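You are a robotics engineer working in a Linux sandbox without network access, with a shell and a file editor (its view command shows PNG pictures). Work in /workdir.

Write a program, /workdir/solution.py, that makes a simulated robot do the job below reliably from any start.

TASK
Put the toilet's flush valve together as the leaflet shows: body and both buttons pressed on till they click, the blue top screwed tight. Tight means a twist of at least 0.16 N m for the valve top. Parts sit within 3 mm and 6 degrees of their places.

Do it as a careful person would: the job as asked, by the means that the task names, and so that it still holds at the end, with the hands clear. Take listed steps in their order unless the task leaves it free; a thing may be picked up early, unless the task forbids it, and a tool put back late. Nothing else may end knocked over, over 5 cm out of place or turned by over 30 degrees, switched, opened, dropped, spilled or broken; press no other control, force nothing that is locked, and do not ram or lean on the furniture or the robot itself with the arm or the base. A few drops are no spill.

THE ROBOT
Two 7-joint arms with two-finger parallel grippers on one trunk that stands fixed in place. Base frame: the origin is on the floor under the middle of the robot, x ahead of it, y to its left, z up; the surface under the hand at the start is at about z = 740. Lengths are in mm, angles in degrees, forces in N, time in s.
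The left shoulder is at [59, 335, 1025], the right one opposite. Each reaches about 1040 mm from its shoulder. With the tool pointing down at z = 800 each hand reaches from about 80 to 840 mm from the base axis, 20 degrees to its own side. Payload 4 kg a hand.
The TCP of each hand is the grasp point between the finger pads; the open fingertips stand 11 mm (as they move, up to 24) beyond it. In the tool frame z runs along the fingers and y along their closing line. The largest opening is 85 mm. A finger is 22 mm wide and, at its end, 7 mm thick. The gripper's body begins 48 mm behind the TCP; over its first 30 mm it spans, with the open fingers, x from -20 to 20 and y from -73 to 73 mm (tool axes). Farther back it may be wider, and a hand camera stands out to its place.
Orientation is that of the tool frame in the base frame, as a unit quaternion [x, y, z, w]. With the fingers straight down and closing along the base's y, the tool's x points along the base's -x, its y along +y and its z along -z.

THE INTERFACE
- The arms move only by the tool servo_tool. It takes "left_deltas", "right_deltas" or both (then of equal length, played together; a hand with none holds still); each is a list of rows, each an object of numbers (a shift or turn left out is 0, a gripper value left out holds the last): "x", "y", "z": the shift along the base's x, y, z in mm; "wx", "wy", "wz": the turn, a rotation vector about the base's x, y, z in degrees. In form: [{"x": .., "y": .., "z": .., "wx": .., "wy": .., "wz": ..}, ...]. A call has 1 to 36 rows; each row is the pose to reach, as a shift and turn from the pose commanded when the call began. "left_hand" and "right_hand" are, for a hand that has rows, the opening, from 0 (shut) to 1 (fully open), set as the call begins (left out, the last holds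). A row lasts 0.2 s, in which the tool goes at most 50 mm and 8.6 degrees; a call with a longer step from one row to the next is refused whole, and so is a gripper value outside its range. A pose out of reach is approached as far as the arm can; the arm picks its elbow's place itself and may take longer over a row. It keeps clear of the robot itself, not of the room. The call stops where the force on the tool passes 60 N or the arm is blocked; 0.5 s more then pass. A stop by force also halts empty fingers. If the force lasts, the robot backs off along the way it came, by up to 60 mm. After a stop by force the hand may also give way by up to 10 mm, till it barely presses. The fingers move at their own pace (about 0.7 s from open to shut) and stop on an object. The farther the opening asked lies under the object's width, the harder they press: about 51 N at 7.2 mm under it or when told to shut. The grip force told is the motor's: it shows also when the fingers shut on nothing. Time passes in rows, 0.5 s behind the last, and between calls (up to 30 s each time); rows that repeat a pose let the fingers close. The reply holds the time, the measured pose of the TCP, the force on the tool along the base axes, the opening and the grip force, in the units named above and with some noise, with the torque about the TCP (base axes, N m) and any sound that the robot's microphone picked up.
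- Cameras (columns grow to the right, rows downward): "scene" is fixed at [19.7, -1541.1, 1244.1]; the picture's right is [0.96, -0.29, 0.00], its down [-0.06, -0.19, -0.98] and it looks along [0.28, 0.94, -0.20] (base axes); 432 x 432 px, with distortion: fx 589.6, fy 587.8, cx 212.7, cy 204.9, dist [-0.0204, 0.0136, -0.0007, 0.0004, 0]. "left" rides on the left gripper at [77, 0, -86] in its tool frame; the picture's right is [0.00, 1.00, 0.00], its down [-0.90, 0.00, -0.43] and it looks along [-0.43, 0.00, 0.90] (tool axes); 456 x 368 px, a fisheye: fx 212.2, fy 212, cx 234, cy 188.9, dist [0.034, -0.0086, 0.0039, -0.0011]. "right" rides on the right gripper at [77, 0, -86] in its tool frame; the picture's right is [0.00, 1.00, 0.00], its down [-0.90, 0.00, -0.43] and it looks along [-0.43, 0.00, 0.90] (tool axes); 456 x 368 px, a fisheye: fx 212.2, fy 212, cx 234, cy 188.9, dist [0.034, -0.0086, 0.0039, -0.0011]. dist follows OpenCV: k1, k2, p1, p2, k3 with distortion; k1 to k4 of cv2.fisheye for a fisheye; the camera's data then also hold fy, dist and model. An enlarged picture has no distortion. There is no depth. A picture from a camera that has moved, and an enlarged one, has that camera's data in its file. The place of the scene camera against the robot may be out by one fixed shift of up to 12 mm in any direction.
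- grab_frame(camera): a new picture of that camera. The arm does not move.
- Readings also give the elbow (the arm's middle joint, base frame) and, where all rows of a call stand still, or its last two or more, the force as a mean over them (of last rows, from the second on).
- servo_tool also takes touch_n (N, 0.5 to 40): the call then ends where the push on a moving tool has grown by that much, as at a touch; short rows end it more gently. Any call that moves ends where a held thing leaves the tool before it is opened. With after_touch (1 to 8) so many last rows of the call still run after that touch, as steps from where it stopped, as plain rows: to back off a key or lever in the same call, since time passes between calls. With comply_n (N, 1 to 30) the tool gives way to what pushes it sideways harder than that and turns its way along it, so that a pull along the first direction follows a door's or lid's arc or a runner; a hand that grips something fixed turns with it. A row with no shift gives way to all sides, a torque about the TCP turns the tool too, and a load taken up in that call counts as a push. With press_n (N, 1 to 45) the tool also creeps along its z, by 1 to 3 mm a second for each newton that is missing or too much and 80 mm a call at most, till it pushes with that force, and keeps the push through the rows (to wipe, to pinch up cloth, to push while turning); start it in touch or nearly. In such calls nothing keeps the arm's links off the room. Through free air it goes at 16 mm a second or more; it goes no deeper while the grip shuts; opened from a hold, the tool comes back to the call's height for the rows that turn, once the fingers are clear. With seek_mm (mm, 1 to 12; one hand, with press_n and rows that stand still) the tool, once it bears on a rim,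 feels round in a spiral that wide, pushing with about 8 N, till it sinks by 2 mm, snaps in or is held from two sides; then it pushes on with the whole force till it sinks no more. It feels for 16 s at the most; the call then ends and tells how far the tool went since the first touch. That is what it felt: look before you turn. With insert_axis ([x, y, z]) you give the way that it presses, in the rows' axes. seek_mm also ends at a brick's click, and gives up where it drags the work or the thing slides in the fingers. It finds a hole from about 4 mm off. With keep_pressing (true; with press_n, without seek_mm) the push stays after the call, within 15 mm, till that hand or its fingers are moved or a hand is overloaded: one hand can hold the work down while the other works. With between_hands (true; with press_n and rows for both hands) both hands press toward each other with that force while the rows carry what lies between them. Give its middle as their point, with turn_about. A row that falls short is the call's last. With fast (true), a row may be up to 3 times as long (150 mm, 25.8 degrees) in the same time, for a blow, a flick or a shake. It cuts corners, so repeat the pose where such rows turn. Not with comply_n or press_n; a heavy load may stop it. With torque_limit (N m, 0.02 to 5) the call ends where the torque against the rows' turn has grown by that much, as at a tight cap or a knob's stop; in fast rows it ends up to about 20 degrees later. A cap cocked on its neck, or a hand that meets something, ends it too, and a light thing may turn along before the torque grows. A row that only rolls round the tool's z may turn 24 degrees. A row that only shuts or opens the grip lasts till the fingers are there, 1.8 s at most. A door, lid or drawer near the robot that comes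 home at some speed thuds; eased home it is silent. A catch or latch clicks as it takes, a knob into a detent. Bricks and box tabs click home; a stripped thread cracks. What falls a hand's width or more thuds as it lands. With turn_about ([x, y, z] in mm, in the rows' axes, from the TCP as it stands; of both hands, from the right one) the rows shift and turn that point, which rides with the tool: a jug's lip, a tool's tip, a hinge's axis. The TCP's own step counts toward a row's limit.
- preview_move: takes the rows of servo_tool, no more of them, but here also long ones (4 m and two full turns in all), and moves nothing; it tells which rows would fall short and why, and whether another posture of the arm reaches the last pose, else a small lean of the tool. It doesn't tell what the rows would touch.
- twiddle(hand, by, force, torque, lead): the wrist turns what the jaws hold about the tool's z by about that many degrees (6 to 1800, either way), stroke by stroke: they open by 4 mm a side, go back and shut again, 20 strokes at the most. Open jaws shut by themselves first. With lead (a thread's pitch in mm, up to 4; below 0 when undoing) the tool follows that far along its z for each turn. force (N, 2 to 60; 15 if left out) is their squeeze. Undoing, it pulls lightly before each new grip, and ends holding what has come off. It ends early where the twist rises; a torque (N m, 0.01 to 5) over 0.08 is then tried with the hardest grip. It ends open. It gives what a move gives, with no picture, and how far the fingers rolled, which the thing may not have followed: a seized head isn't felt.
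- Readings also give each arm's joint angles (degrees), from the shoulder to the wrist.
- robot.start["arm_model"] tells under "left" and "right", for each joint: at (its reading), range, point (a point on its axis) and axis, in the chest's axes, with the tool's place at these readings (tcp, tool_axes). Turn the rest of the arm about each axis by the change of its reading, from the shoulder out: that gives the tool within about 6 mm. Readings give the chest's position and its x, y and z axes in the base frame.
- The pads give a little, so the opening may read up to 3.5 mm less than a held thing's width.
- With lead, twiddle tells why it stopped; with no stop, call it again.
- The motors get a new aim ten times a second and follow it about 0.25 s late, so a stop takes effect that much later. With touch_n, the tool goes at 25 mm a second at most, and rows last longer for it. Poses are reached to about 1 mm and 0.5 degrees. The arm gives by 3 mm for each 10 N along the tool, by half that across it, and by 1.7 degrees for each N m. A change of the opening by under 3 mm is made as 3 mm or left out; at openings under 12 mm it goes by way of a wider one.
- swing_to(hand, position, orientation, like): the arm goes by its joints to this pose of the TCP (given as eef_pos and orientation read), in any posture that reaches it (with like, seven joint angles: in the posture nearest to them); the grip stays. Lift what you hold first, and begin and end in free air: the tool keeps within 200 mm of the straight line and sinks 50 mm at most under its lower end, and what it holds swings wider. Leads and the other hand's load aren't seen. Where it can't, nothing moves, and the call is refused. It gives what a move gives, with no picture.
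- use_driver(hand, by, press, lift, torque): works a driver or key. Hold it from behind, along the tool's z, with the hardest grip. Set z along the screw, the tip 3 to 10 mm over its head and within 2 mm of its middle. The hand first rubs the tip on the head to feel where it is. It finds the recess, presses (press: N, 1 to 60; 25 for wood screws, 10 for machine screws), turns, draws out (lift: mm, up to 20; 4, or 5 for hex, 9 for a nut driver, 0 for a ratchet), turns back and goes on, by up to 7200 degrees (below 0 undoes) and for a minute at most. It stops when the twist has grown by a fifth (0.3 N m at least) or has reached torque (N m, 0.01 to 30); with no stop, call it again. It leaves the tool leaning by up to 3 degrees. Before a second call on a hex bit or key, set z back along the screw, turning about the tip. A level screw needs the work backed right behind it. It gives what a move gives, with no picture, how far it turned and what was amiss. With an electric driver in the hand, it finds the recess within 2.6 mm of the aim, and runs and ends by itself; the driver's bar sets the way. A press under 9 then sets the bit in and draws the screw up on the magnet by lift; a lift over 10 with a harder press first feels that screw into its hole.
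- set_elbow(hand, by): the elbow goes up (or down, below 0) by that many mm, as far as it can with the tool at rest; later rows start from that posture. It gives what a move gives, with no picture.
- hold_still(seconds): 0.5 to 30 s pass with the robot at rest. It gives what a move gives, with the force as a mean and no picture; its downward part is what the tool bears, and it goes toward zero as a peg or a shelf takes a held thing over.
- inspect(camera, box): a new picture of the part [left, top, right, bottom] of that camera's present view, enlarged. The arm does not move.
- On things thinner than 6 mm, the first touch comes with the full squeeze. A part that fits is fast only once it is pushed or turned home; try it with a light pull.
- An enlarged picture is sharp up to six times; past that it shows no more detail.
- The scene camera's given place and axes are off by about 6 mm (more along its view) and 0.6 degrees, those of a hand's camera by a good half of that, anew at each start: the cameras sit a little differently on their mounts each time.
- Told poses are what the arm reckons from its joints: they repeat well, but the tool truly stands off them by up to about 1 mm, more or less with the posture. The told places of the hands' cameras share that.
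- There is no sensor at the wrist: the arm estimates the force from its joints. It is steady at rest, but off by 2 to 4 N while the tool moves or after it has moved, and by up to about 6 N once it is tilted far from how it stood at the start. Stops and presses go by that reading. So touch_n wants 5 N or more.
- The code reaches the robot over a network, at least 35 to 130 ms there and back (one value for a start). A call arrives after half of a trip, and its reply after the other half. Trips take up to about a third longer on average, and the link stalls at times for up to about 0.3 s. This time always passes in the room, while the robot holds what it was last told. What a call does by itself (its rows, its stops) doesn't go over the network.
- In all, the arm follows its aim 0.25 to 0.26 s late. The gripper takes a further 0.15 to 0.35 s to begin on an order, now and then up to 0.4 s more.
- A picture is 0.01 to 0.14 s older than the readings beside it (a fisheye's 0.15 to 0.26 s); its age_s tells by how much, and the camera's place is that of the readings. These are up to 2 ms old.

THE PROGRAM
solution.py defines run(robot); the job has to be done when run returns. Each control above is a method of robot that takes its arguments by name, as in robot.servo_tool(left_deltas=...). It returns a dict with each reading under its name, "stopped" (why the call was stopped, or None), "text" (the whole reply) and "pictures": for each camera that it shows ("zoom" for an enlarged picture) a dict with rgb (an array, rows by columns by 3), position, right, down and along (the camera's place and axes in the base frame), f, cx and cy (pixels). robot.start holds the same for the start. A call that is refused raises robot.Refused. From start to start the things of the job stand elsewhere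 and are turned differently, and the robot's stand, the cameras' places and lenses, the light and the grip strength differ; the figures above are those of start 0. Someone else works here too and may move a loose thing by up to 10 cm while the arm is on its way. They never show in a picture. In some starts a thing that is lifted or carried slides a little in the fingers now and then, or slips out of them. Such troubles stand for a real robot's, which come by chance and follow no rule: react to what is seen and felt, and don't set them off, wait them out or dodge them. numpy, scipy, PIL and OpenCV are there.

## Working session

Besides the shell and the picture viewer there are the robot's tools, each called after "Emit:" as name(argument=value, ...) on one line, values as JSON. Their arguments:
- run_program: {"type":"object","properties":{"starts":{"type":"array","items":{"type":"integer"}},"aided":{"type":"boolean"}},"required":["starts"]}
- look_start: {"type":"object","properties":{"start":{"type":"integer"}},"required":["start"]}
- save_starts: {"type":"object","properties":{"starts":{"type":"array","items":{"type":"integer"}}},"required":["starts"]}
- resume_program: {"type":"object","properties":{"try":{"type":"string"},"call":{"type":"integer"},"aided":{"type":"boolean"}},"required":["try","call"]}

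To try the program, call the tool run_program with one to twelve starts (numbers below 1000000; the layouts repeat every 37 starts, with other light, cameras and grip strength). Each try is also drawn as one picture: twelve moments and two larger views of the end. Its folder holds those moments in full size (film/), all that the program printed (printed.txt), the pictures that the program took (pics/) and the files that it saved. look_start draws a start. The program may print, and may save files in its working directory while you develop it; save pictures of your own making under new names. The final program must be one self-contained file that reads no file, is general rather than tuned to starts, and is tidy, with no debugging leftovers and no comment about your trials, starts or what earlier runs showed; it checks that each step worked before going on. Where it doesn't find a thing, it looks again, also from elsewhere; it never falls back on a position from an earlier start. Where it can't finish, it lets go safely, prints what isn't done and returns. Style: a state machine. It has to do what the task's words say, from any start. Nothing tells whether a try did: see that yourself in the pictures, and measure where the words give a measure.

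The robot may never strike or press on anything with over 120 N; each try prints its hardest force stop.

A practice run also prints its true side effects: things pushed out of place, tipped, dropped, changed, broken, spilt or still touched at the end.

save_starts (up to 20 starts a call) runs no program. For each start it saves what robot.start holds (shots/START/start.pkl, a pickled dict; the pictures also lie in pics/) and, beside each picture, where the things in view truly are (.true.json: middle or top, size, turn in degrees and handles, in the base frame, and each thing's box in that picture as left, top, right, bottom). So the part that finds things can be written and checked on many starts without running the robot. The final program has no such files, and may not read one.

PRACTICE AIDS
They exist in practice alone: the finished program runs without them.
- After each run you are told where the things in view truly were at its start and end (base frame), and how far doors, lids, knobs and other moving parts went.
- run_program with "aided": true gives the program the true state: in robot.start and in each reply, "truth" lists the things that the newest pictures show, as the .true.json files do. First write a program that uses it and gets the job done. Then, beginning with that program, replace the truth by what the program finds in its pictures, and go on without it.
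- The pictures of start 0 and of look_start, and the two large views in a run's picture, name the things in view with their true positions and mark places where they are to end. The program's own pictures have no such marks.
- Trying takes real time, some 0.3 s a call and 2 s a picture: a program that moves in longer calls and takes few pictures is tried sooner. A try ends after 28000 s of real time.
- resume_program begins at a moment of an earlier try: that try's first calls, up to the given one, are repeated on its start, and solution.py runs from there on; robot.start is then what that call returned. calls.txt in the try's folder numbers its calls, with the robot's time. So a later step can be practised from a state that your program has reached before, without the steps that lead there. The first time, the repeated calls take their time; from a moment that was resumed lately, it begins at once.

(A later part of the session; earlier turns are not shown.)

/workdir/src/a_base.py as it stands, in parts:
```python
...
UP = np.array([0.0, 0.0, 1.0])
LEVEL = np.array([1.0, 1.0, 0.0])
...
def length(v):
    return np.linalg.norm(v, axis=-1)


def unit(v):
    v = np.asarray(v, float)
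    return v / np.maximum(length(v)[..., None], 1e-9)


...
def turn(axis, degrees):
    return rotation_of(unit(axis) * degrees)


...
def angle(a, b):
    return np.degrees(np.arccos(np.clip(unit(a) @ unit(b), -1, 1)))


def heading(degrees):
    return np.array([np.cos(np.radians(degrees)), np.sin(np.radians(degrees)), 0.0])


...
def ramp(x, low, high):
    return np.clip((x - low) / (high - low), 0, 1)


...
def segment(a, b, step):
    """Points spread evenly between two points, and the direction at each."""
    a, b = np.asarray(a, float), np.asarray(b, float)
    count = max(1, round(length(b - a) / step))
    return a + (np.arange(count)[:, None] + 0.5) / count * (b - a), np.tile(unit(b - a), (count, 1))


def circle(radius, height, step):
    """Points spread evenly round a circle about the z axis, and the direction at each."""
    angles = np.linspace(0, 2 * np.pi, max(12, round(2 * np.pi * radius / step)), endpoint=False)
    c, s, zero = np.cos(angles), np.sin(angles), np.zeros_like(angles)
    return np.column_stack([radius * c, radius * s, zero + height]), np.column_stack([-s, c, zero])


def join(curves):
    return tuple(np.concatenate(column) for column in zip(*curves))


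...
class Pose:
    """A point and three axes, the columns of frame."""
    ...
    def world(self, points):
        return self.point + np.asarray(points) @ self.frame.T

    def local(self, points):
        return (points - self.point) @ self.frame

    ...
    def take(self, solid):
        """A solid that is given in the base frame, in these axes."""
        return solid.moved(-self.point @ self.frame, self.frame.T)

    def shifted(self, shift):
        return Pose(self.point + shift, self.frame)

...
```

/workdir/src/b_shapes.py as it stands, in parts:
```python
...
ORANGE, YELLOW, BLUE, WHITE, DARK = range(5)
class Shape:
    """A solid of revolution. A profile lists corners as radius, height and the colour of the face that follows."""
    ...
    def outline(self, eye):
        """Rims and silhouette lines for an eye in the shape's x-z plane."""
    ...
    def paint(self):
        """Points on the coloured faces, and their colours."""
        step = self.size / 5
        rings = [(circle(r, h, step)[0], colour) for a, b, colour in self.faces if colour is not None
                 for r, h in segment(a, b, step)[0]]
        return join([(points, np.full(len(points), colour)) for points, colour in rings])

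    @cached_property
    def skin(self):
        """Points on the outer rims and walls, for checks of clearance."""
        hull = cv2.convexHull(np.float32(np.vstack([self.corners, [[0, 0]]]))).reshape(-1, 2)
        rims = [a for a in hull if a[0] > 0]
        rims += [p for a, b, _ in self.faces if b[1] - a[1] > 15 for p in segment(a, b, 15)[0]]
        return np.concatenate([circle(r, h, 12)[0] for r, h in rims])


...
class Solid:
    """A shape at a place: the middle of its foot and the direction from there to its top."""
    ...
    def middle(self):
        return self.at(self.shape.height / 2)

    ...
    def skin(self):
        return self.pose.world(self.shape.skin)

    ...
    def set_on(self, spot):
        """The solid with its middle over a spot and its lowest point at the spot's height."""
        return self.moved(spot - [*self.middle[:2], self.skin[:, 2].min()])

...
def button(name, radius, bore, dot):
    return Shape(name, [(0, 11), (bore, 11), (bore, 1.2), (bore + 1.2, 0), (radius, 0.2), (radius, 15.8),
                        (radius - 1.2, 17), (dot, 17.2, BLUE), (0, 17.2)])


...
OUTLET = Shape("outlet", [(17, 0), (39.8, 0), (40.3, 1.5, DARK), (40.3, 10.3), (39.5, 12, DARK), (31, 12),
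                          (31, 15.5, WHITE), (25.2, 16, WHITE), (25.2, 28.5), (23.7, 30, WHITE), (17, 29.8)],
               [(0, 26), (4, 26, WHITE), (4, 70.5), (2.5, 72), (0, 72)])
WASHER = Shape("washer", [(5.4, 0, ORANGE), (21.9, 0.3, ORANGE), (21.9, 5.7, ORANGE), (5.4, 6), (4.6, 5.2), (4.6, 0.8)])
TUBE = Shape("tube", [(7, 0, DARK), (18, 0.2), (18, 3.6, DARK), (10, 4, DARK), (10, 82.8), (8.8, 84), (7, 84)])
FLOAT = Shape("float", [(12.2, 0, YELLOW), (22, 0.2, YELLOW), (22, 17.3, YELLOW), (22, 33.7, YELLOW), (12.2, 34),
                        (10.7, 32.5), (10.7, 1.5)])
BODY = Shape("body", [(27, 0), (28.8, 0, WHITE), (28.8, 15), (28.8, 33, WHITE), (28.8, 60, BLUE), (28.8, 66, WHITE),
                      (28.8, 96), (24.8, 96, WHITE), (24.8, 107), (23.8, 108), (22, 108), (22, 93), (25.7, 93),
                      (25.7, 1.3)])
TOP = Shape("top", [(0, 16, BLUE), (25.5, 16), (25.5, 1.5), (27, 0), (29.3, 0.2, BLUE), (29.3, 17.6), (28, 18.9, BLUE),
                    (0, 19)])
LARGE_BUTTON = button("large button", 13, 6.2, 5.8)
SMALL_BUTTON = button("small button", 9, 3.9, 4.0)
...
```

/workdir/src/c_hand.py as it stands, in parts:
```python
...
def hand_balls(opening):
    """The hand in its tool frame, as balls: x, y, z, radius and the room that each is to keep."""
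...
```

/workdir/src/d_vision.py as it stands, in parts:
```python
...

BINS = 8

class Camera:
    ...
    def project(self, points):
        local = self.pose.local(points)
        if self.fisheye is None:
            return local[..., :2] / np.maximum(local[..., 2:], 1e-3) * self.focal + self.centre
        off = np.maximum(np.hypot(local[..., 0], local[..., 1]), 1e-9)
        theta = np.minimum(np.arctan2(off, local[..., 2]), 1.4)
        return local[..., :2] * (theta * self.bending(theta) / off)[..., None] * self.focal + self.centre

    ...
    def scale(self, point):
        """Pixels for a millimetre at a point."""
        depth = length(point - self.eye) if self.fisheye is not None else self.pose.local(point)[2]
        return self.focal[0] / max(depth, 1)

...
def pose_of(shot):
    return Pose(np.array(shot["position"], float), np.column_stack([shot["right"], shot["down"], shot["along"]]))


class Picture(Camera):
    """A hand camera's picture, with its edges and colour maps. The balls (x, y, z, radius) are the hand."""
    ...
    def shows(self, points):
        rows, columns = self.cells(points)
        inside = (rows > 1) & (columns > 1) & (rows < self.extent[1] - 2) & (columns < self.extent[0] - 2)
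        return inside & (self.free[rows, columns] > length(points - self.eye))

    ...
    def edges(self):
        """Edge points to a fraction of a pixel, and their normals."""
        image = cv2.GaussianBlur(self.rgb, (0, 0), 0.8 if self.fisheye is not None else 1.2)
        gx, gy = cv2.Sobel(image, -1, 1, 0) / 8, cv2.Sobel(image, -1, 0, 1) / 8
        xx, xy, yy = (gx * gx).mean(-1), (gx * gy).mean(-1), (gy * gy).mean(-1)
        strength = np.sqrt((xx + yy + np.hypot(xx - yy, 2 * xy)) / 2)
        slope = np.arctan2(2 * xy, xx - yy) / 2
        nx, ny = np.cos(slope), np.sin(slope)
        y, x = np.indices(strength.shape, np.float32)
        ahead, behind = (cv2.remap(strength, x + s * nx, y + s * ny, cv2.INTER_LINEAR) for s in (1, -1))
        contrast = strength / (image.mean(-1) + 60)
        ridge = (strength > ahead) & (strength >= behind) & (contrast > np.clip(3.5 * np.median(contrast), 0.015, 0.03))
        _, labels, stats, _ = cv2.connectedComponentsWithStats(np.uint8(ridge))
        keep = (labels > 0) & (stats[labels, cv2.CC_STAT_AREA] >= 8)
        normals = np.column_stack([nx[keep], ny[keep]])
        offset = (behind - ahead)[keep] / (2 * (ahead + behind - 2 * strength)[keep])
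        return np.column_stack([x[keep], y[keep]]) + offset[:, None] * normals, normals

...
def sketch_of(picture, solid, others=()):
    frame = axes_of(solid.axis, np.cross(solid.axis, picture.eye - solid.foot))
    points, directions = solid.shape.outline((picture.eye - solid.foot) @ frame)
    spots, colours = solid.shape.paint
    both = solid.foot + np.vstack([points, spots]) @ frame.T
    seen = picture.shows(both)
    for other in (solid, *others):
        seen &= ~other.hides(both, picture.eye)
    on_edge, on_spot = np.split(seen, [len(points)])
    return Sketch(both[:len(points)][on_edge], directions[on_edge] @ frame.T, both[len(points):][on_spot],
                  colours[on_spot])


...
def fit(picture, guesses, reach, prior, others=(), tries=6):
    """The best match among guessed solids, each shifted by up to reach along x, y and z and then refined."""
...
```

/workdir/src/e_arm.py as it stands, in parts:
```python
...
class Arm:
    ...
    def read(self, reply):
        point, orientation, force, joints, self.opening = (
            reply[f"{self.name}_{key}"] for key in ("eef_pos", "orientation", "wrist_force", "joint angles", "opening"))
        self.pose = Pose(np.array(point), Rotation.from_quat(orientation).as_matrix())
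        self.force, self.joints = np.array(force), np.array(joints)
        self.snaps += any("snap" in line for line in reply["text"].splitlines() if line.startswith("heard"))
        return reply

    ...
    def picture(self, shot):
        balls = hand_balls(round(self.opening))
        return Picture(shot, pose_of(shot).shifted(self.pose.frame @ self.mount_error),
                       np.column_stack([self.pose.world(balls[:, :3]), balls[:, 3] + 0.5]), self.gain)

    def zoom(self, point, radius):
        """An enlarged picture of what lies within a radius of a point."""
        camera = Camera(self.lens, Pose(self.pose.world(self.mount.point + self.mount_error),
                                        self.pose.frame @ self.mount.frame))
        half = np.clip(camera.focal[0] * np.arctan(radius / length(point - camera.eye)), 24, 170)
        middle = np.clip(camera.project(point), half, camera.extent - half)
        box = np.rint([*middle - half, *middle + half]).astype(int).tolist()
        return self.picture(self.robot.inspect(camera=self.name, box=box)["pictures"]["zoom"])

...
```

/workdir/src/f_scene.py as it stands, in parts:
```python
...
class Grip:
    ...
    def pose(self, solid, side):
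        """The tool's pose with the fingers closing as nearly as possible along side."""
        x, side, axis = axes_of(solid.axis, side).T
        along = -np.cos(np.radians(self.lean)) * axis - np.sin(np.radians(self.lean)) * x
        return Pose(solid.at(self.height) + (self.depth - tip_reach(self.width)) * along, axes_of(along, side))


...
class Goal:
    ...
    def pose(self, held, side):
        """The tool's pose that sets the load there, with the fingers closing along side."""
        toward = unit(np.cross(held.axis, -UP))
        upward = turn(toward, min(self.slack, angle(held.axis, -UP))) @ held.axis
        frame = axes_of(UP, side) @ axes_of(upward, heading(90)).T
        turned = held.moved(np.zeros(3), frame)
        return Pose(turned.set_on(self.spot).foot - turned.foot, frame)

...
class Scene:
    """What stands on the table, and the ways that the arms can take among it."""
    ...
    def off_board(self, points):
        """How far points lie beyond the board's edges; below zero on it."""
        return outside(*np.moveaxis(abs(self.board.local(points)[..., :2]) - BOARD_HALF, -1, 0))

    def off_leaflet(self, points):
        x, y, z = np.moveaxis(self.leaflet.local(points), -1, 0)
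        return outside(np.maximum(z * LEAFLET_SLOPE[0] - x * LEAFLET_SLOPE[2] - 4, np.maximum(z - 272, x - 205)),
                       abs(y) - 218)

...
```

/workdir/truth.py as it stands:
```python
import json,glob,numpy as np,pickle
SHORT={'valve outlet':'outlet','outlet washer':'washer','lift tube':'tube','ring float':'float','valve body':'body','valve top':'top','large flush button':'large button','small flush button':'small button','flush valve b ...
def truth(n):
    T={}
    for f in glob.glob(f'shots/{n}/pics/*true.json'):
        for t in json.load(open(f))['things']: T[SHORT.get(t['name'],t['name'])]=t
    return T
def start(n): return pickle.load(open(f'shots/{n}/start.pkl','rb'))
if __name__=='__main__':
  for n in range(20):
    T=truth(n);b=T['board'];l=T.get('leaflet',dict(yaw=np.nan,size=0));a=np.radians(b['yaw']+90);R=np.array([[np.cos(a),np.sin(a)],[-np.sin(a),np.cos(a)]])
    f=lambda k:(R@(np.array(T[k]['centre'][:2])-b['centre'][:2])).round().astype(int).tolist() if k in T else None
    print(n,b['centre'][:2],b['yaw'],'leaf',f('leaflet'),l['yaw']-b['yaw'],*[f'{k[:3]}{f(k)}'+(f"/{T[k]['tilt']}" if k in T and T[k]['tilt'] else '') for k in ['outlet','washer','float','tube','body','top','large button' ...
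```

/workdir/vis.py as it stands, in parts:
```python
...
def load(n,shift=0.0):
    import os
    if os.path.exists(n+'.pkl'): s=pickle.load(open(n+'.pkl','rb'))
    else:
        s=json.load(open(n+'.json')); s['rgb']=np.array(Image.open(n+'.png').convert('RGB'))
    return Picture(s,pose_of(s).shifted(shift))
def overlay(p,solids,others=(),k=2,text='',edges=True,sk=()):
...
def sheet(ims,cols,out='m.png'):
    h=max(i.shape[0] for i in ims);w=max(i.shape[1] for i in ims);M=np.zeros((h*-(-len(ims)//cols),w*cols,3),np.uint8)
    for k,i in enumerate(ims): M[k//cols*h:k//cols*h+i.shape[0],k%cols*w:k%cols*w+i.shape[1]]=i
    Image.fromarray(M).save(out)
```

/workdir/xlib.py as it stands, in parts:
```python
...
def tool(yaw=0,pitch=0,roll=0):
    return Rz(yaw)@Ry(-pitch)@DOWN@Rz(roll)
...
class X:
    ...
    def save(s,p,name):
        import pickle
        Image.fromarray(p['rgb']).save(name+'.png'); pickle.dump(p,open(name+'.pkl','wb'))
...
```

```bash
cd /workdir && cat > surv.py <<'E'
from vis import *
from truth import SHORT
SH={s.name:s for s in (OUTLET,WASHER,TUBE,FLOAT,BODY,TOP,LARGE_BUTTON,SMALL_BUTTON)}
def pic(rec,gain=1.0):
    shot,p,R,op,err,name=rec; B=hand_balls(round(op)); pose=Pose(p,R)
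    return Picture(shot,pose_of(shot).shifted(R@err),np.column_stack([pose.world(B[:,:3]),B[:,3]+.5]),gain)
S={int(f.split('start')[1].split('/')[0]):pickle.load(open(f,'rb')) for f in sorted(glob.glob('runs/01[45]_*/survey.pkl'))}
for d in S.values(): d['T']={SHORT.get(k,k):v for k,v in d['truth'].items()}
if __name__=='__main__':
    sheet([overlay(pic(d['shots'][h+'_half']),[],k=1,text=f'{n} {h}')[::1] for n,d in S.items() for h in('left','right')],6)
    im=Image.open('m.png'); im.resize((im.width*3//4,im.height*3//4),Image.LANCZOS).save('m.png')
E
python3 surv.py
```

```text
(no output)
```

View /workdir/m.png

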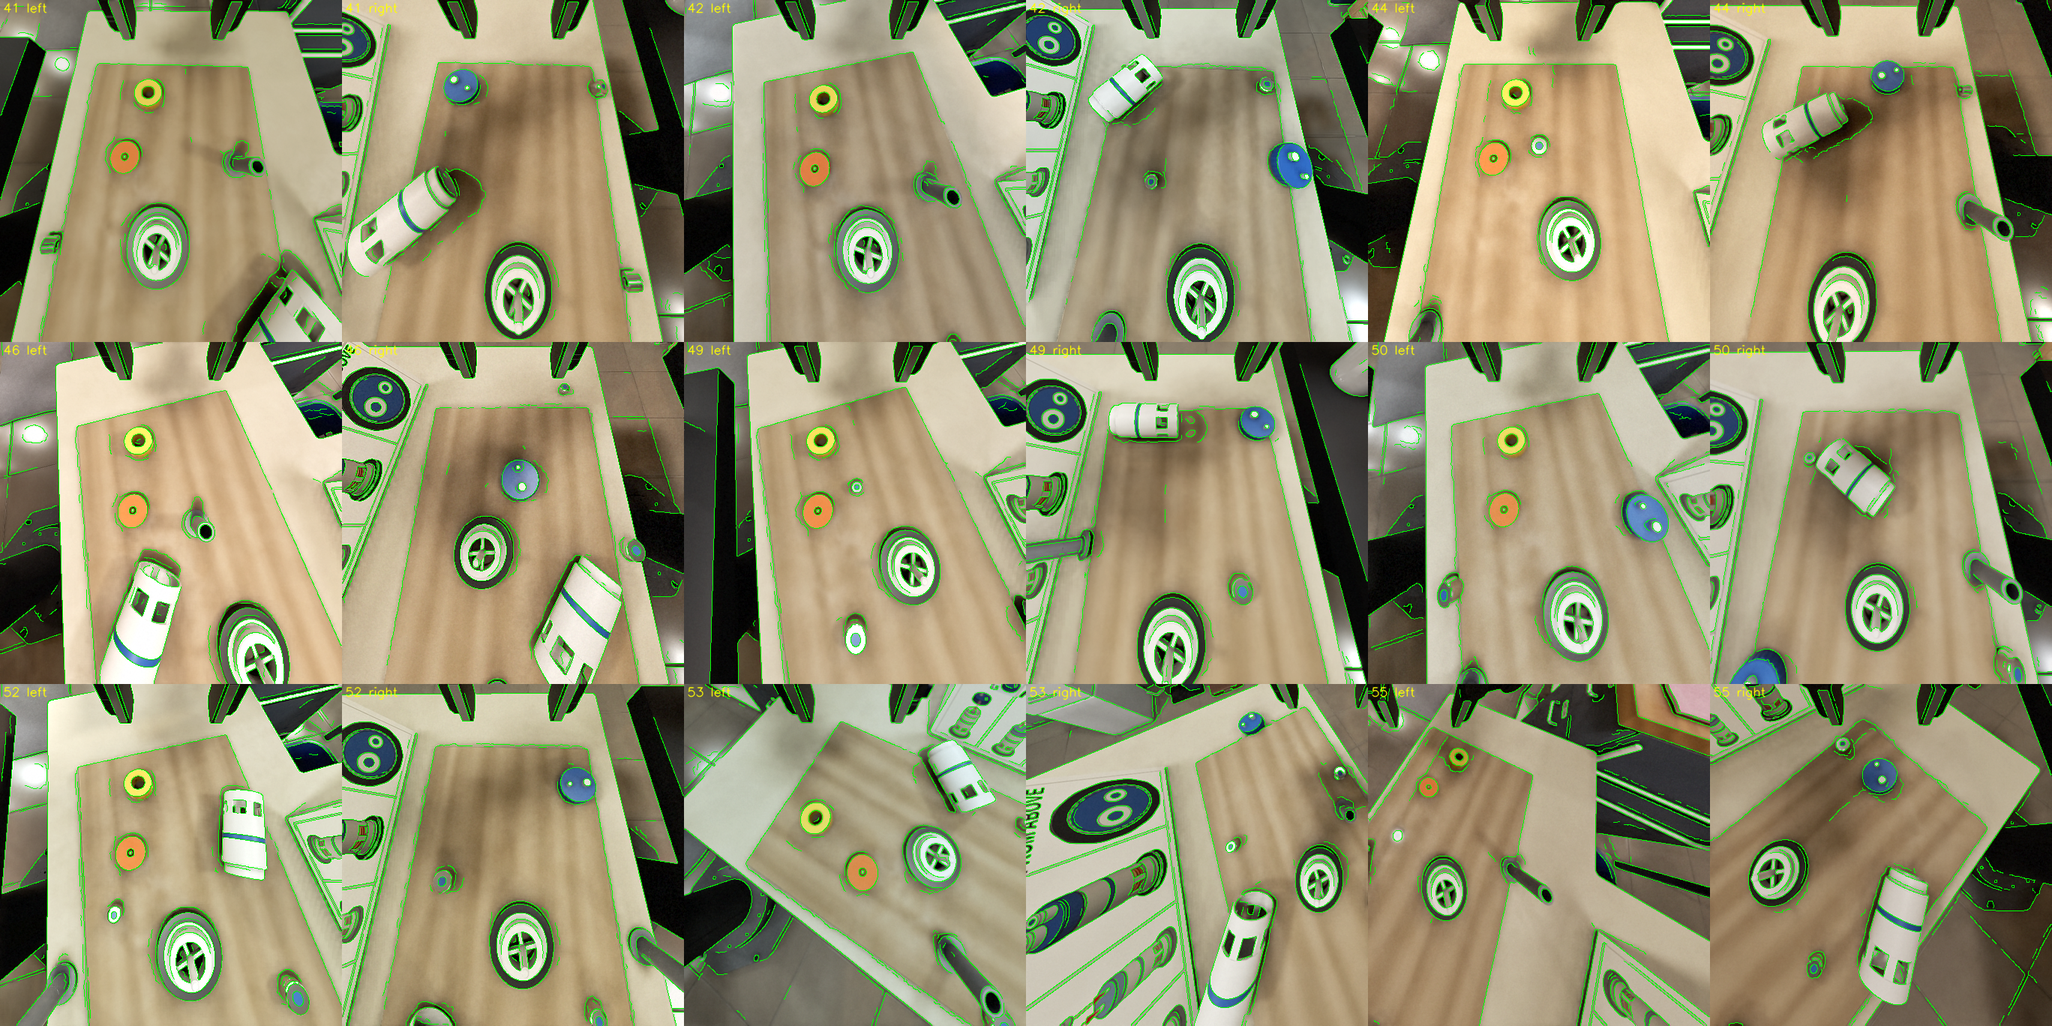

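```bash
cd /workdir && cat > src/g_finding.py <<'E'


# ------------------------------------------------------------------------------------------------ finding parts

def likelihood(picture, shape, spots):
    """For spots on the table, how rich the picture is around them in edges and in a shape's colours."""
    cells = picture.cells(spots)
    sizes = 1.7 * shape.size * picture.focal[0] / np.maximum(picture.pose.local(spots)[:, 2], 100)
    windows = np.int32(1.3 ** np.rint(np.log(sizes) / np.log(1.3))) | 1

    def share(image):
        means = {window: cv2.blur(np.float32(image), (window, window))[cells] for window in set(windows)}
        return sum(mean * (windows == window) for window, mean in means.items())

    edges = np.mean([np.sqrt(ramp(share(gaps < 1) * windows, 0, 2.5)) for gaps in picture.edge_gaps], axis=0)
    colours = [np.sqrt(ramp(share(picture.colours[colour]), 0, 0.4)) for colour in set(shape.paint[1])]
    return edges * (0.2 + np.prod(colours, axis=0) ** (1 / len(colours))) * picture.shows(spots)


def resting_poses(shape, spot):
    """The ways in which a shape may stand, lean or lie at a spot."""
    slender = shape.height > 2.5 * shape.radius
    tilts = (0, 24, 50, 93, 180) if slender else (0, 15, 32, 90, 160, 180)
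    spacing = 15 if slender else 26
    counts = [max(1, round(360 / spacing * np.sin(np.radians(tilt)))) for tilt in tilts]
    return [Solid(shape, spot, turn(heading(360 * index / count), tilt) @ UP).set_on(spot)
            for tilt, count in zip(tilts, counts) for index in range(count)]


def soft(residuals, limit):
    """Residuals that level off, for what is likely but not certain."""
    residuals = np.atleast_1d(residuals)
    return residuals / np.sqrt(1 + residuals @ residuals / limit ** 2)


def resting_between(low, high):
    """A prior for a solid that rests between two heights, most likely upright."""
    def prior(solid):
        bottom = solid.skin[:, 2].min()
        return np.concatenate([soft((bottom - np.clip(bottom, low, high)) / 1.5, 4), soft(solid.axis[:2] / 0.006, 2.5)])
    return prior


def near(expected, spread, tilt):
    """A prior for a solid near an expected one; spread is along x, y and z, tilt in degrees."""
    return lambda solid: np.concatenate([(solid.foot - expected.foot) / spread,
                                         np.degrees(solid.axis - expected.axis) / tilt])


def in_hand(tool, expected):
    """A prior for a load: centred between the pads, and likely but not certain to be as it was gripped."""
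    def prior(solid):
        held = tool.take(solid)
        return np.concatenate([[held.middle[1] / 0.3, held.axis[1] / 0.008], soft((held.middle - expected.middle) / 2, 3),
                               soft((held.axis - expected.axis) / 0.03, 3)])
    return prior
E
cat > t12.py <<'E'
from surv import *
import sys
def tsolid(t,sh): return np.array(t['centre'],float),t['tilt'],t['yaw']
ims=[]
for n,d in list(S.items())[int(sys.argv[1])::2]:
    class A: pass
    sc=Scene([],Pose(*d['board']),Pose(*d['leaf'])); o=[]
    for k,rec in d['shots'].items():
        name=SHORT.get(k.split('_',1)[1])
        if not name: continue
        sh=SH[name]; t=d['T'][name]; p=pic(rec); c=np.array(t['centre'],float); t0=time.time()
        spot=np.array([c[0]+3,c[1]-4,748.])
        lo=748 if sc.off_board(spot)<-12 else 740
        r=sh.size*.5+6
        s=fit(p,resting_poses(sh,spot),(r,r,8),resting_between(lo,756 if sh is WASHER else 748),tries=8)
        e=s.middle-c-(-5*s.axis if sh is TOP else 0)
        o.append(f"{name[:3]} {s.score:.2f} {e.round().astype(int).tolist()} {s.tilt:.0f}/{t['tilt']} {time.time()-t0:.0f}s".replace(', ',','))
        if s.score<.55 or abs(s.tilt-t['tilt'])>5 or t['tilt'] not in(0,) and sh is not BODY: ims.append(overlay(p,[s],k=1,text=f'{n} {name} {s.score:.2f} {s.tilt:.0f}/{t["tilt"]}'))
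    print(n,' | '.join(o))
pickle.dump(ims,open(f'/tmp/ims{sys.argv[1]}.pkl','wb'))
E
cat > two.sh <<'E'
#!/bin/bash
# two.sh script cols scale : runs script with 0 and 1 in parallel, sheets their images
export OMP_NUM_THREADS=1 OPENBLAS_NUM_THREADS=1
python3 $1 0 > /tmp/o0 2>&1 & python3 $1 1 > /tmp/o1 2>&1; wait; cat /tmp/o0 /tmp/o1
python3 - <<P
from vis import *
ims=pickle.load(open('/tmp/ims0.pkl','rb'))+pickle.load(open('/tmp/ims1.pkl','rb'))
if ims: sheet([cv2.resize(i,None,fx=${3:-.7},fy=${3:-.7},interpolation=cv2.INTER_AREA) for i in ims[:24]],${2:-6})
print(len(ims))
P
E
chmod +x two.sh; ./two.sh t12.py
```

```text
41 out 0.54 [-1,1,0] 0/0 1s | was 0.76 [-1,1,0] 179/0 1s | tub 0.66 [-1,0,-3] 0/0 1s | flo 0.92 [-1,0,-1] 0/0 1s | sma 0.25 [3,2,8] 90/90 2s | out 0.61 [1,0,0] 0/0 1s | bod 0.62 [0,-1,0] 90/90 1s | top 0.63 [0,-1,1] 0/0 1s | lar 0.78 [0,0,-2] 32/32 1s | sma 0.29 [0,1,-4] 89/90 1s
44 out 0.52 [-1,0,0] 0/0 1s | was 0.77 [0,0,0] 179/0 2s | flo 0.92 [0,0,-1] 0/0 2s | lar 0.94 [0,0,-2] 0/0 1s | tub 0.50 [-1,2,-3] 0/0 1s | bod 0.59 [0,1,-1] 90/90 1s | top 0.64 [0,2,1] 1/0 1s | sma 0.27 [5,8,13] 158/90 2s
49 out 0.62 [0,-1,0] 0/0 1s | was 0.82 [0,-1,-3] 13/0 2s | flo 0.91 [0,0,-2] 0/0 1s | lar 0.77 [0,0,1] 1/0 1s | sma 0.89 [0,-1,-1] 0/0 1s | tub 0.50 [-7,-2,3] 30/48 1s | bod 0.74 [1,0,0] 90/90 1s | top 0.66 [1,0,1] 1/0 2s | lar 0.79 [1,1,-1] 1/0 2s
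52 out 0.57 [0,1,-1] 0/0 1s | was 0.83 [0,2,-3] 14/0 2s | tub 0.75 [0,1,0] 0/0 1s | flo 0.91 [0,1,-1] 0/0 2s | bod 0.80 [0,0,-1] 90/90 1s | sma 0.85 [0,1,0] 1/0 2s | out 0.69 [-1,-1,-1] 0/0 1s | tub 0.78 [-2,0,-2] 0/0 1s | top 0.71 [-1,0,1] 0/0 2s | lar 0.73 [-1,-1,-2] 0/0 2s
55 out 0.53 [0,-2,0] 0/0 1s | was 0.87 [0,-2,-1] 0/0 2s | tub 0.65 [3,-3,-6] 0/0 1s | flo 0.77 [-1,-1,-2] 0/0 2s | sma 0.30 [-5,-5,-20] 166/0 2s | out 0.67 [-2,1,-1] 0/0 1s | bod 0.69 [-1,1,-2] 90/90 1s | top 0.48 [0,5,7] 23/0 2s | lar 0.81 [-1,0,-2] 0/0 1s | sma 0.73 [-1,2,-3] 1/0 2s
42 out 0.67 [0,-1,1] 0/0 1s | was 0.80 [-1,-1,0] 180/0 1s | tub 0.84 [0,-1,-1] 0/0 1s | flo 0.89 [-1,-2,-1] 0/0 1s | out 0.71 [-1,1,1] 0/0 1s | bod 0.83 [1,2,-1] 90/90 1s | top 0.67 [0,1,0] 16/16 1s | lar 0.76 [0,1,0] 0/0 1s | sma 0.86 [2,3,0] 12/0 1s
46 was 0.80 [0,1,0] 179/0 2s | tub 0.53 [0,1,-1] 0/0 1s | flo 0.91 [0,1,-1] 0/0 2s | bod 0.57 [1,3,2] 92/90 1s | out 0.68 [0,1,0] 0/0 1s | bod 0.77 [0,1,-1] 90/90 1s | top 0.48 [1,0,-1] 0/0 2s | lar 0.80 [0,1,-2] 0/0 2s | sma 0.64 [0,0,-2] 0/0 2s
50 out 0.52 [-1,0,1] 0/0 1s | was 0.78 [0,0,-1] 14/0 2s | flo 0.86 [1,0,-1] 0/0 2s | top 0.71 [0,-1,2] 0/0 2s | lar 0.77 [-1,0,-2] 23/23 2s | out 0.65 [-3,0,0] 0/0 1s | tub 0.81 [-4,1,-3] 0/0 1s | bod 0.72 [-2,1,-1] 89/90 1s | sma 0.69 [-1,2,-1] 0/0 2s
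53 out 0.57 [-1,2,0] 0/0 1s | was 0.77 [-1,2,-2] 178/0 2s | flo 0.85 [-1,2,-2] 180/0 2s | bod 0.76 [0,3,-2] 90/90 1s | tub 0.74 [-1,0,0] 1/0 1s | top 0.52 [-1,2,2] 8/9 2s | lar 0.91 [0,-1,1] 0/0 2s | sma 0.75 [-1,1,-1] 1/0 2s
27
```

View /workdir/m.png

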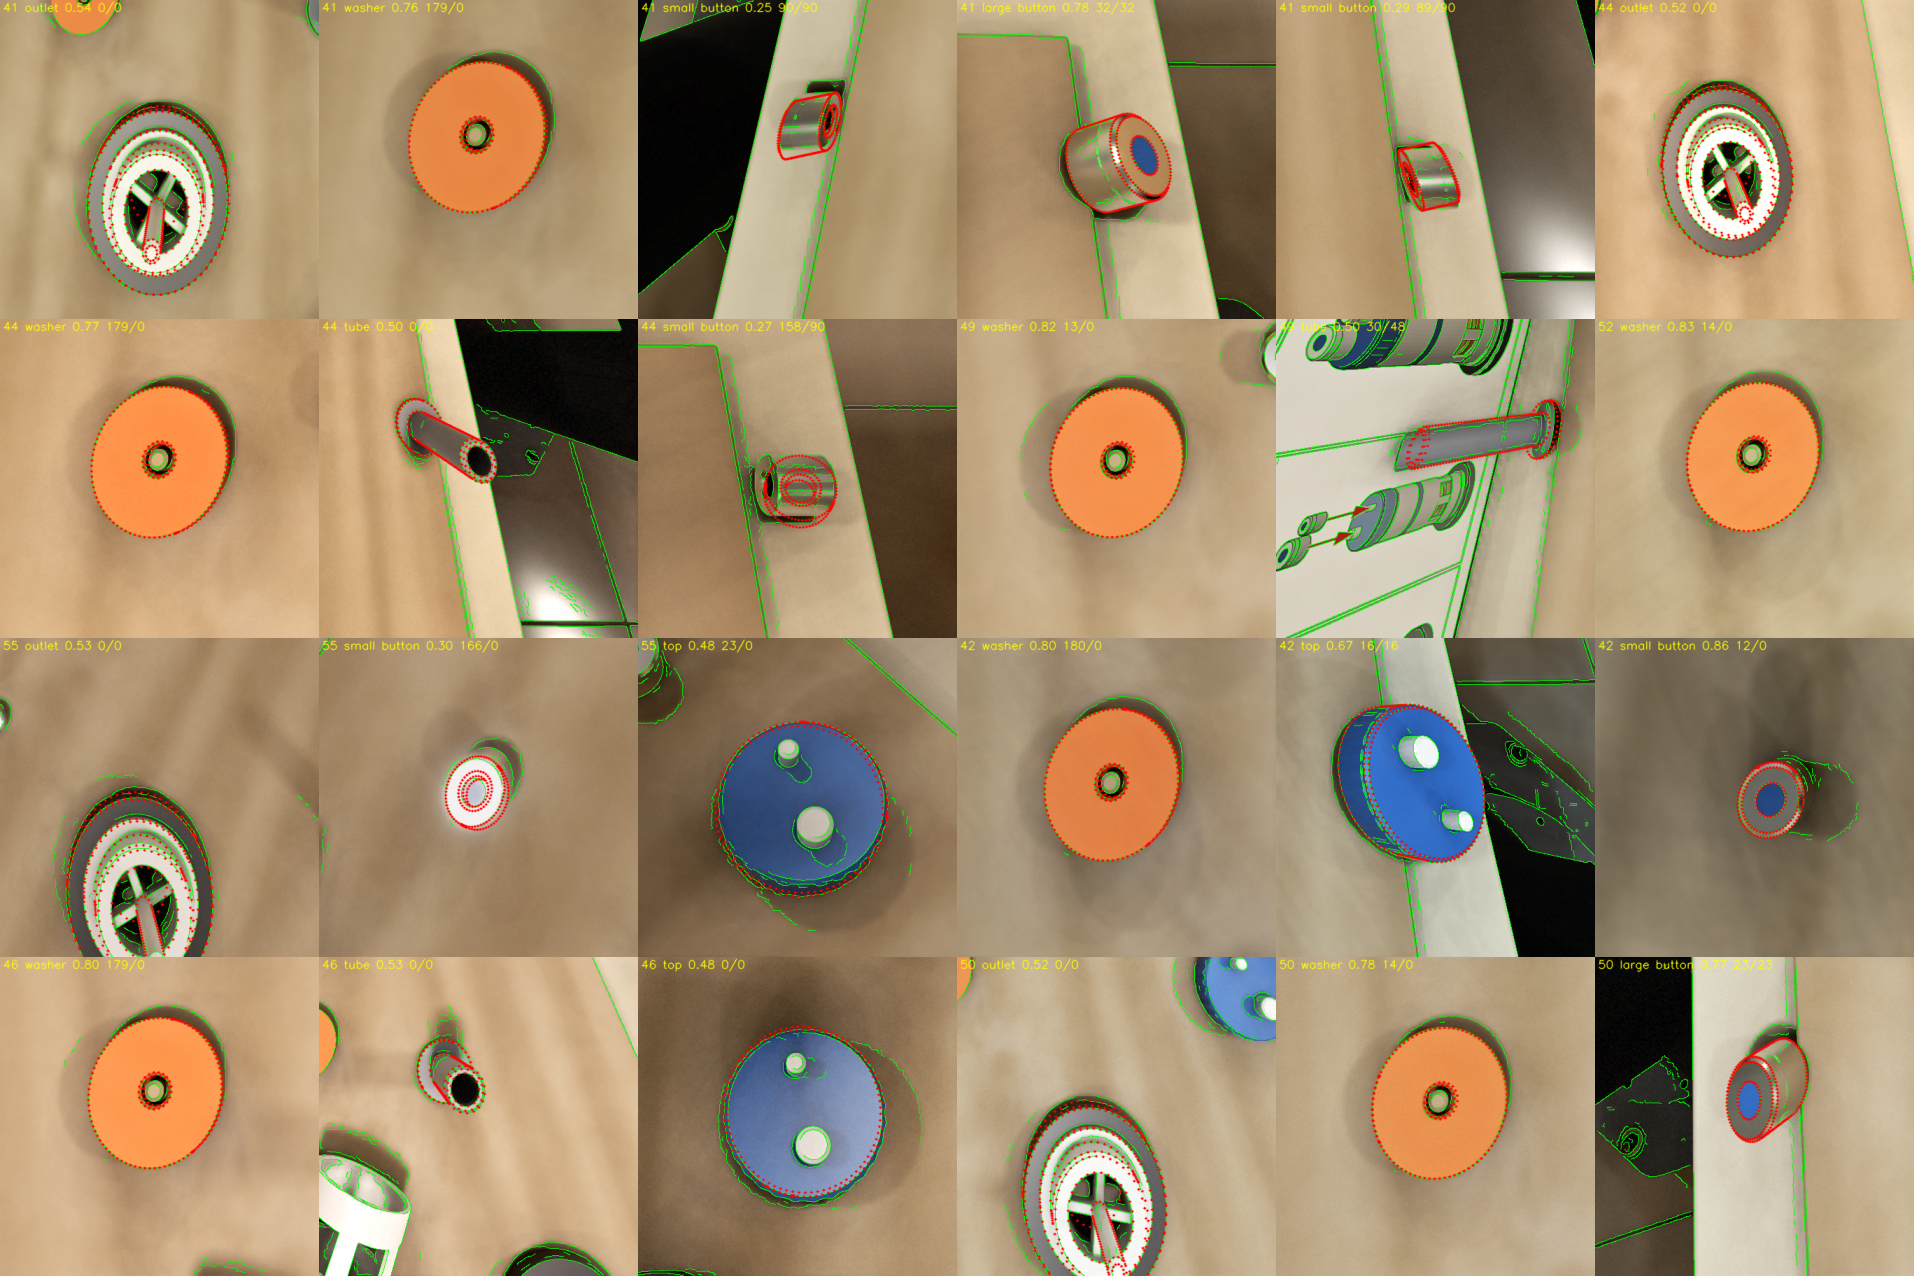

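```bash
cd /workdir && cat > t13.py <<'E'
from surv import *
ims=[]
for n,k in((41,'left_small flush button'),(41,'right_small flush button'),(44,'right_small flush button'),(41,'right_large flush button')):
    p=pic(S[n]['shots'][k]); c=p.project(np.array(S[n]['T'][SHORT[k.split('_')[1]]]['centre'],float)).astype(int); r=int(19*p.scale(np.array(S[n]['T'][SHORT[k.split('_')[1]]]['centre'],float)))
    ims.append(cv2.resize(np.uint8(p.rgb[max(c[1]-r,0):c[1]+r,max(c[0]-r,0):c[0]+r])[::-1,::-1],(400,400),interpolation=cv2.INTER_CUBIC))
sheet(ims,4)
E
python3 t13.py
```

```text
(no output)
```

View /workdir/m.png

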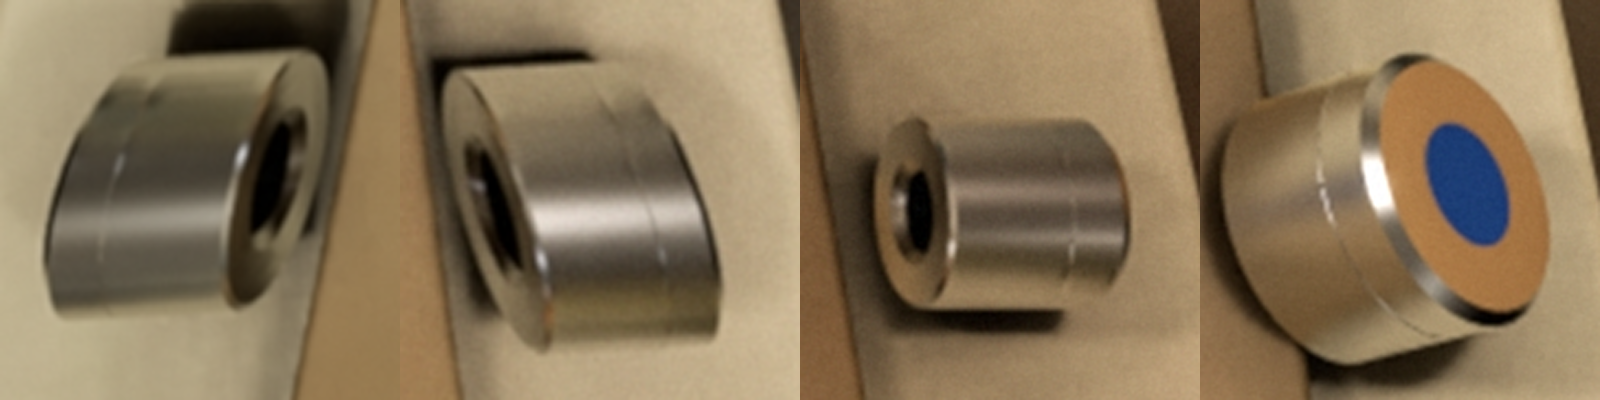

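```bash
cd /workdir && python3 - <<'E'
s=open('src/b_shapes.py').read()
s=s.replace('''    return Shape(name, [(0, 11), (bore, 11), (bore, 1.2), (bore + 1.2, 0), (radius, 0.2), (radius, 15.8),
                        (radius - 1.2, 17), (dot, 17.2, BLUE), (0, 17.2)])''','''    return Shape(name, [(0, 11), (bore, 11, DARK), (bore, 1.2), (bore + 1.2, 0), (radius, 0.2), (radius, 15.8),
                        (radius - 1.2, 17), (dot, 17.2, BLUE), (0, 17.2)])''')
s=s.replace('''        """Points on the coloured faces, and their colours."""
        step = self.size / 5
        rings = [(circle(r, h, step)[0], colour) for a, b, colour in self.faces if colour is not None
                 for r, h in segment(a, b, step)[0]]
        return join([(points, np.full(len(points), colour)) for points, colour in rings])
''','''        """Points on the coloured faces, with their normals and colours."""
        step, rings = self.size / 5, []
        for a, b, colour in self.faces:
            for (r, h), (dr, dh) in zip(*segment(a, b, step)) if colour is not None else ():
                points = circle(r, h, step)[0]
                rings.append((points, dh * unit(points * LEVEL) - dr * UP, np.full(len(points), colour)))
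        return join(rings)
''')
open('src/b_shapes.py','w').write(s)
s=open('src/d_vision.py').read()
s=s.replace('''    points, directions = solid.shape.outline((picture.eye - solid.foot) @ frame)
    spots, colours = solid.shape.paint
''','''    eye = (picture.eye - solid.foot) @ frame
    points, directions = solid.shape.outline(eye)
    spots, normals, colours = solid.shape.paint
    facing = (normals * unit(eye - spots)).sum(-1) > 0.2
    spots, colours = spots[facing], colours[facing]
''')
open('src/d_vision.py','w').write(s)
s=open('src/g_finding.py').read()
s=s.replace("set(shape.paint[1])","set(shape.paint[2])")
s=s.replace('''    tilts = (0, 24, 50, 93, 180) if slender else (0, 15, 32, 90, 160, 180)
''','''    tilts = (0, 24, 50, 93, 180) if slender else (0, 15, 32, 90, 160, 180)
    tilts = [tilt for tilt in tilts if tilt < 120 or shape not in REVERSIBLE]
''')
a=s.index('def resting_between'); b=s.index('def near(')
s=s[:a]+'''def at_rest(low, high, propped):
    """A prior for a solid that rests between two heights: likely standing or lying flat, unless it may be propped."""
    def prior(solid):
        bottom, rise = solid.skin[:, 2].min(), solid.axis[2]
        slope = -0.1 if solid.shape is TUBE else 0.0
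        lean = solid.axis[:2] / 0.006 if abs(rise) > 0.7 else [(rise - slope) / 0.02, 0]
        return np.concatenate([soft((bottom - np.clip(bottom, low, high)) / 1.5, 4.5),
                               soft(lean, 3.8 if propped else 5), [3.0 * (rise < -0.7)]])
    return prior


'''+s[b:]
s=s.replace('''def likelihood(''','''REVERSIBLE = (WASHER, FLOAT)


def likelihood(''')
open('src/g_finding.py','w').write(s)
s=open('src/e_arm.py').read()
s=s.replace("24, 170)","38, 170)")
open('src/e_arm.py','w').write(s)
s=open('t12.py').read()
s=s.replace("resting_between(lo,756 if sh is WASHER else 748)","at_rest(lo,756 if sh is WASHER else 748,abs(sc.off_board(spot))<sh.size+10 or sc.off_leaflet(spot)<60)")
s=s.replace("if s.score<.55 or abs(s.tilt-t['tilt'])>5 or t['tilt'] not in(0,) and sh is not BODY:","bad=s.score<.45 or abs(s.tilt-t['tilt'])>3 or length(e)>5\n        if not bad: o.pop()\n        else: o[-1]+=f\" med {np.median(p.contrast):.4f}\"\n        if bad:")
open('t12.py','w').write(s)
s=open('src/d_vision.py').read()
s=s.replace("        contrast = strength / (image.mean(-1) + 60)\n","        contrast = self.contrast = strength / (image.mean(-1) + 60)\n")
open('src/d_vision.py','w').write(s)
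E
./two.sh t12.py 5 .8
```

```text
41 sma 0.26 [5,-4,8] 90/90 2s med 0.0034
44 sma 0.20 [4,5,9] 90/90 2s med 0.0037
49 tub 0.45 [-7,-2,3] 30/48 1s med 0.0034
52 
55 tub 0.66 [2,-3,-5] 0/0 1s med 0.0036 | sma 0.21 [0,-1,5] 89/0 2s med 0.0025
42 
46 tub 0.39 [0,1,1] 1/0 1s med 0.0032
50 
53 
6
```

View /workdir/m.png

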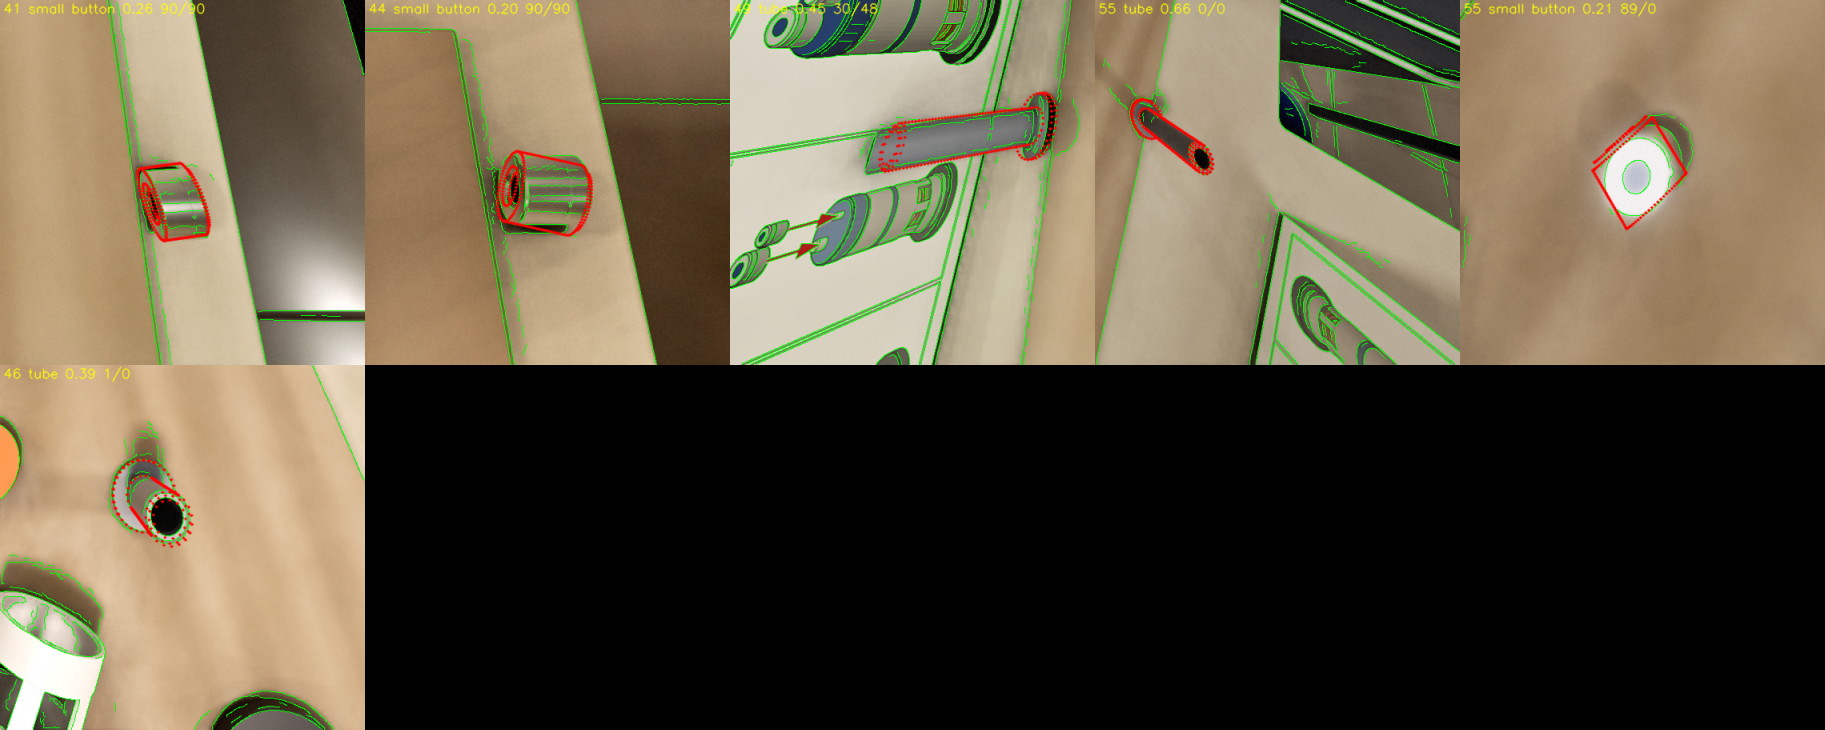

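```bash
cd /workdir && sed -i 's/np.clip(3.5 \* np.median(contrast), 0.015, 0.03)/np.clip(NOISE * np.median(contrast), FLOOR, 0.03)/; s/else 1.2)/else SIGMA)/; s/^BINS = 8/BINS = 8\nNOISE, FLOOR, SIGMA = 3.5, 0.015, 1.2/' src/d_vision.py && cat > t13.py <<'E'
import vis
from surv import *
ims=[]
for vis.NOISE,vis.FLOOR,vis.SIGMA in((3.5,.015,1.2),(3,.006,1.7)):
  for n,k in((41,'left_small flush button'),(41,'right_small flush button'),(44,'right_small flush button')):
    p=pic(S[n]['shots'][k]); t=S[n]['T']['small button']; c=np.array(t['centre'],float); a=heading(t['yaw']); s0=Solid(SMALL_BUTTON,c-8.6*a,a)
    pr=at_rest(740,748,True)
    s=fit(p,[s0],(3,3,2),pr); g=fit(p,resting_poses(SMALL_BUTTON,c*LEVEL+[3,-4,748]),(12,12,8),pr,tries=8)
    print(n,round(s.score,2),(s.middle-c).round(1),round(angle(s.axis,a)),'| search',round(g.score,2),(g.middle-c).round(1),round(angle(g.axis,a)))
    im=overlay(p,[s],k=3)[::-1,::-1]; u=(p.project(s.middle)*3).astype(int); ims.append(im[max(u[1]-220,0):u[1]+220,u[0]-240:u[0]+240][::-1,::-1])
sheet(ims,3)
E
python3 t13.py
```

```text
41 0.19 [2.1 2.3 0.9] 3 | search 0.61 [-2.   0.6 -1.6] 91
41 0.09 [-2.4  1.1 -4. ] 2 | search 0.26 [ 5.  -3.7  7.9] 87
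44 0.17 [ 2.8 -0.1  9.8] 7 | search 0.25 [4.5 5.9 9.1] 97
41 0.15 [-4.1  1.2 -2.3] 2 | search 0.37 [-3.2 -0.1 -3.7] 90
41 0.08 [2.8 0.3 5. ] 5 | search 0.19 [ 5.6 -4.3  9.4] 88
44 0.15 [-12.3  -9.4 -20.1] 3 | search 0.2 [4.5 5.8 9.4] 103
```

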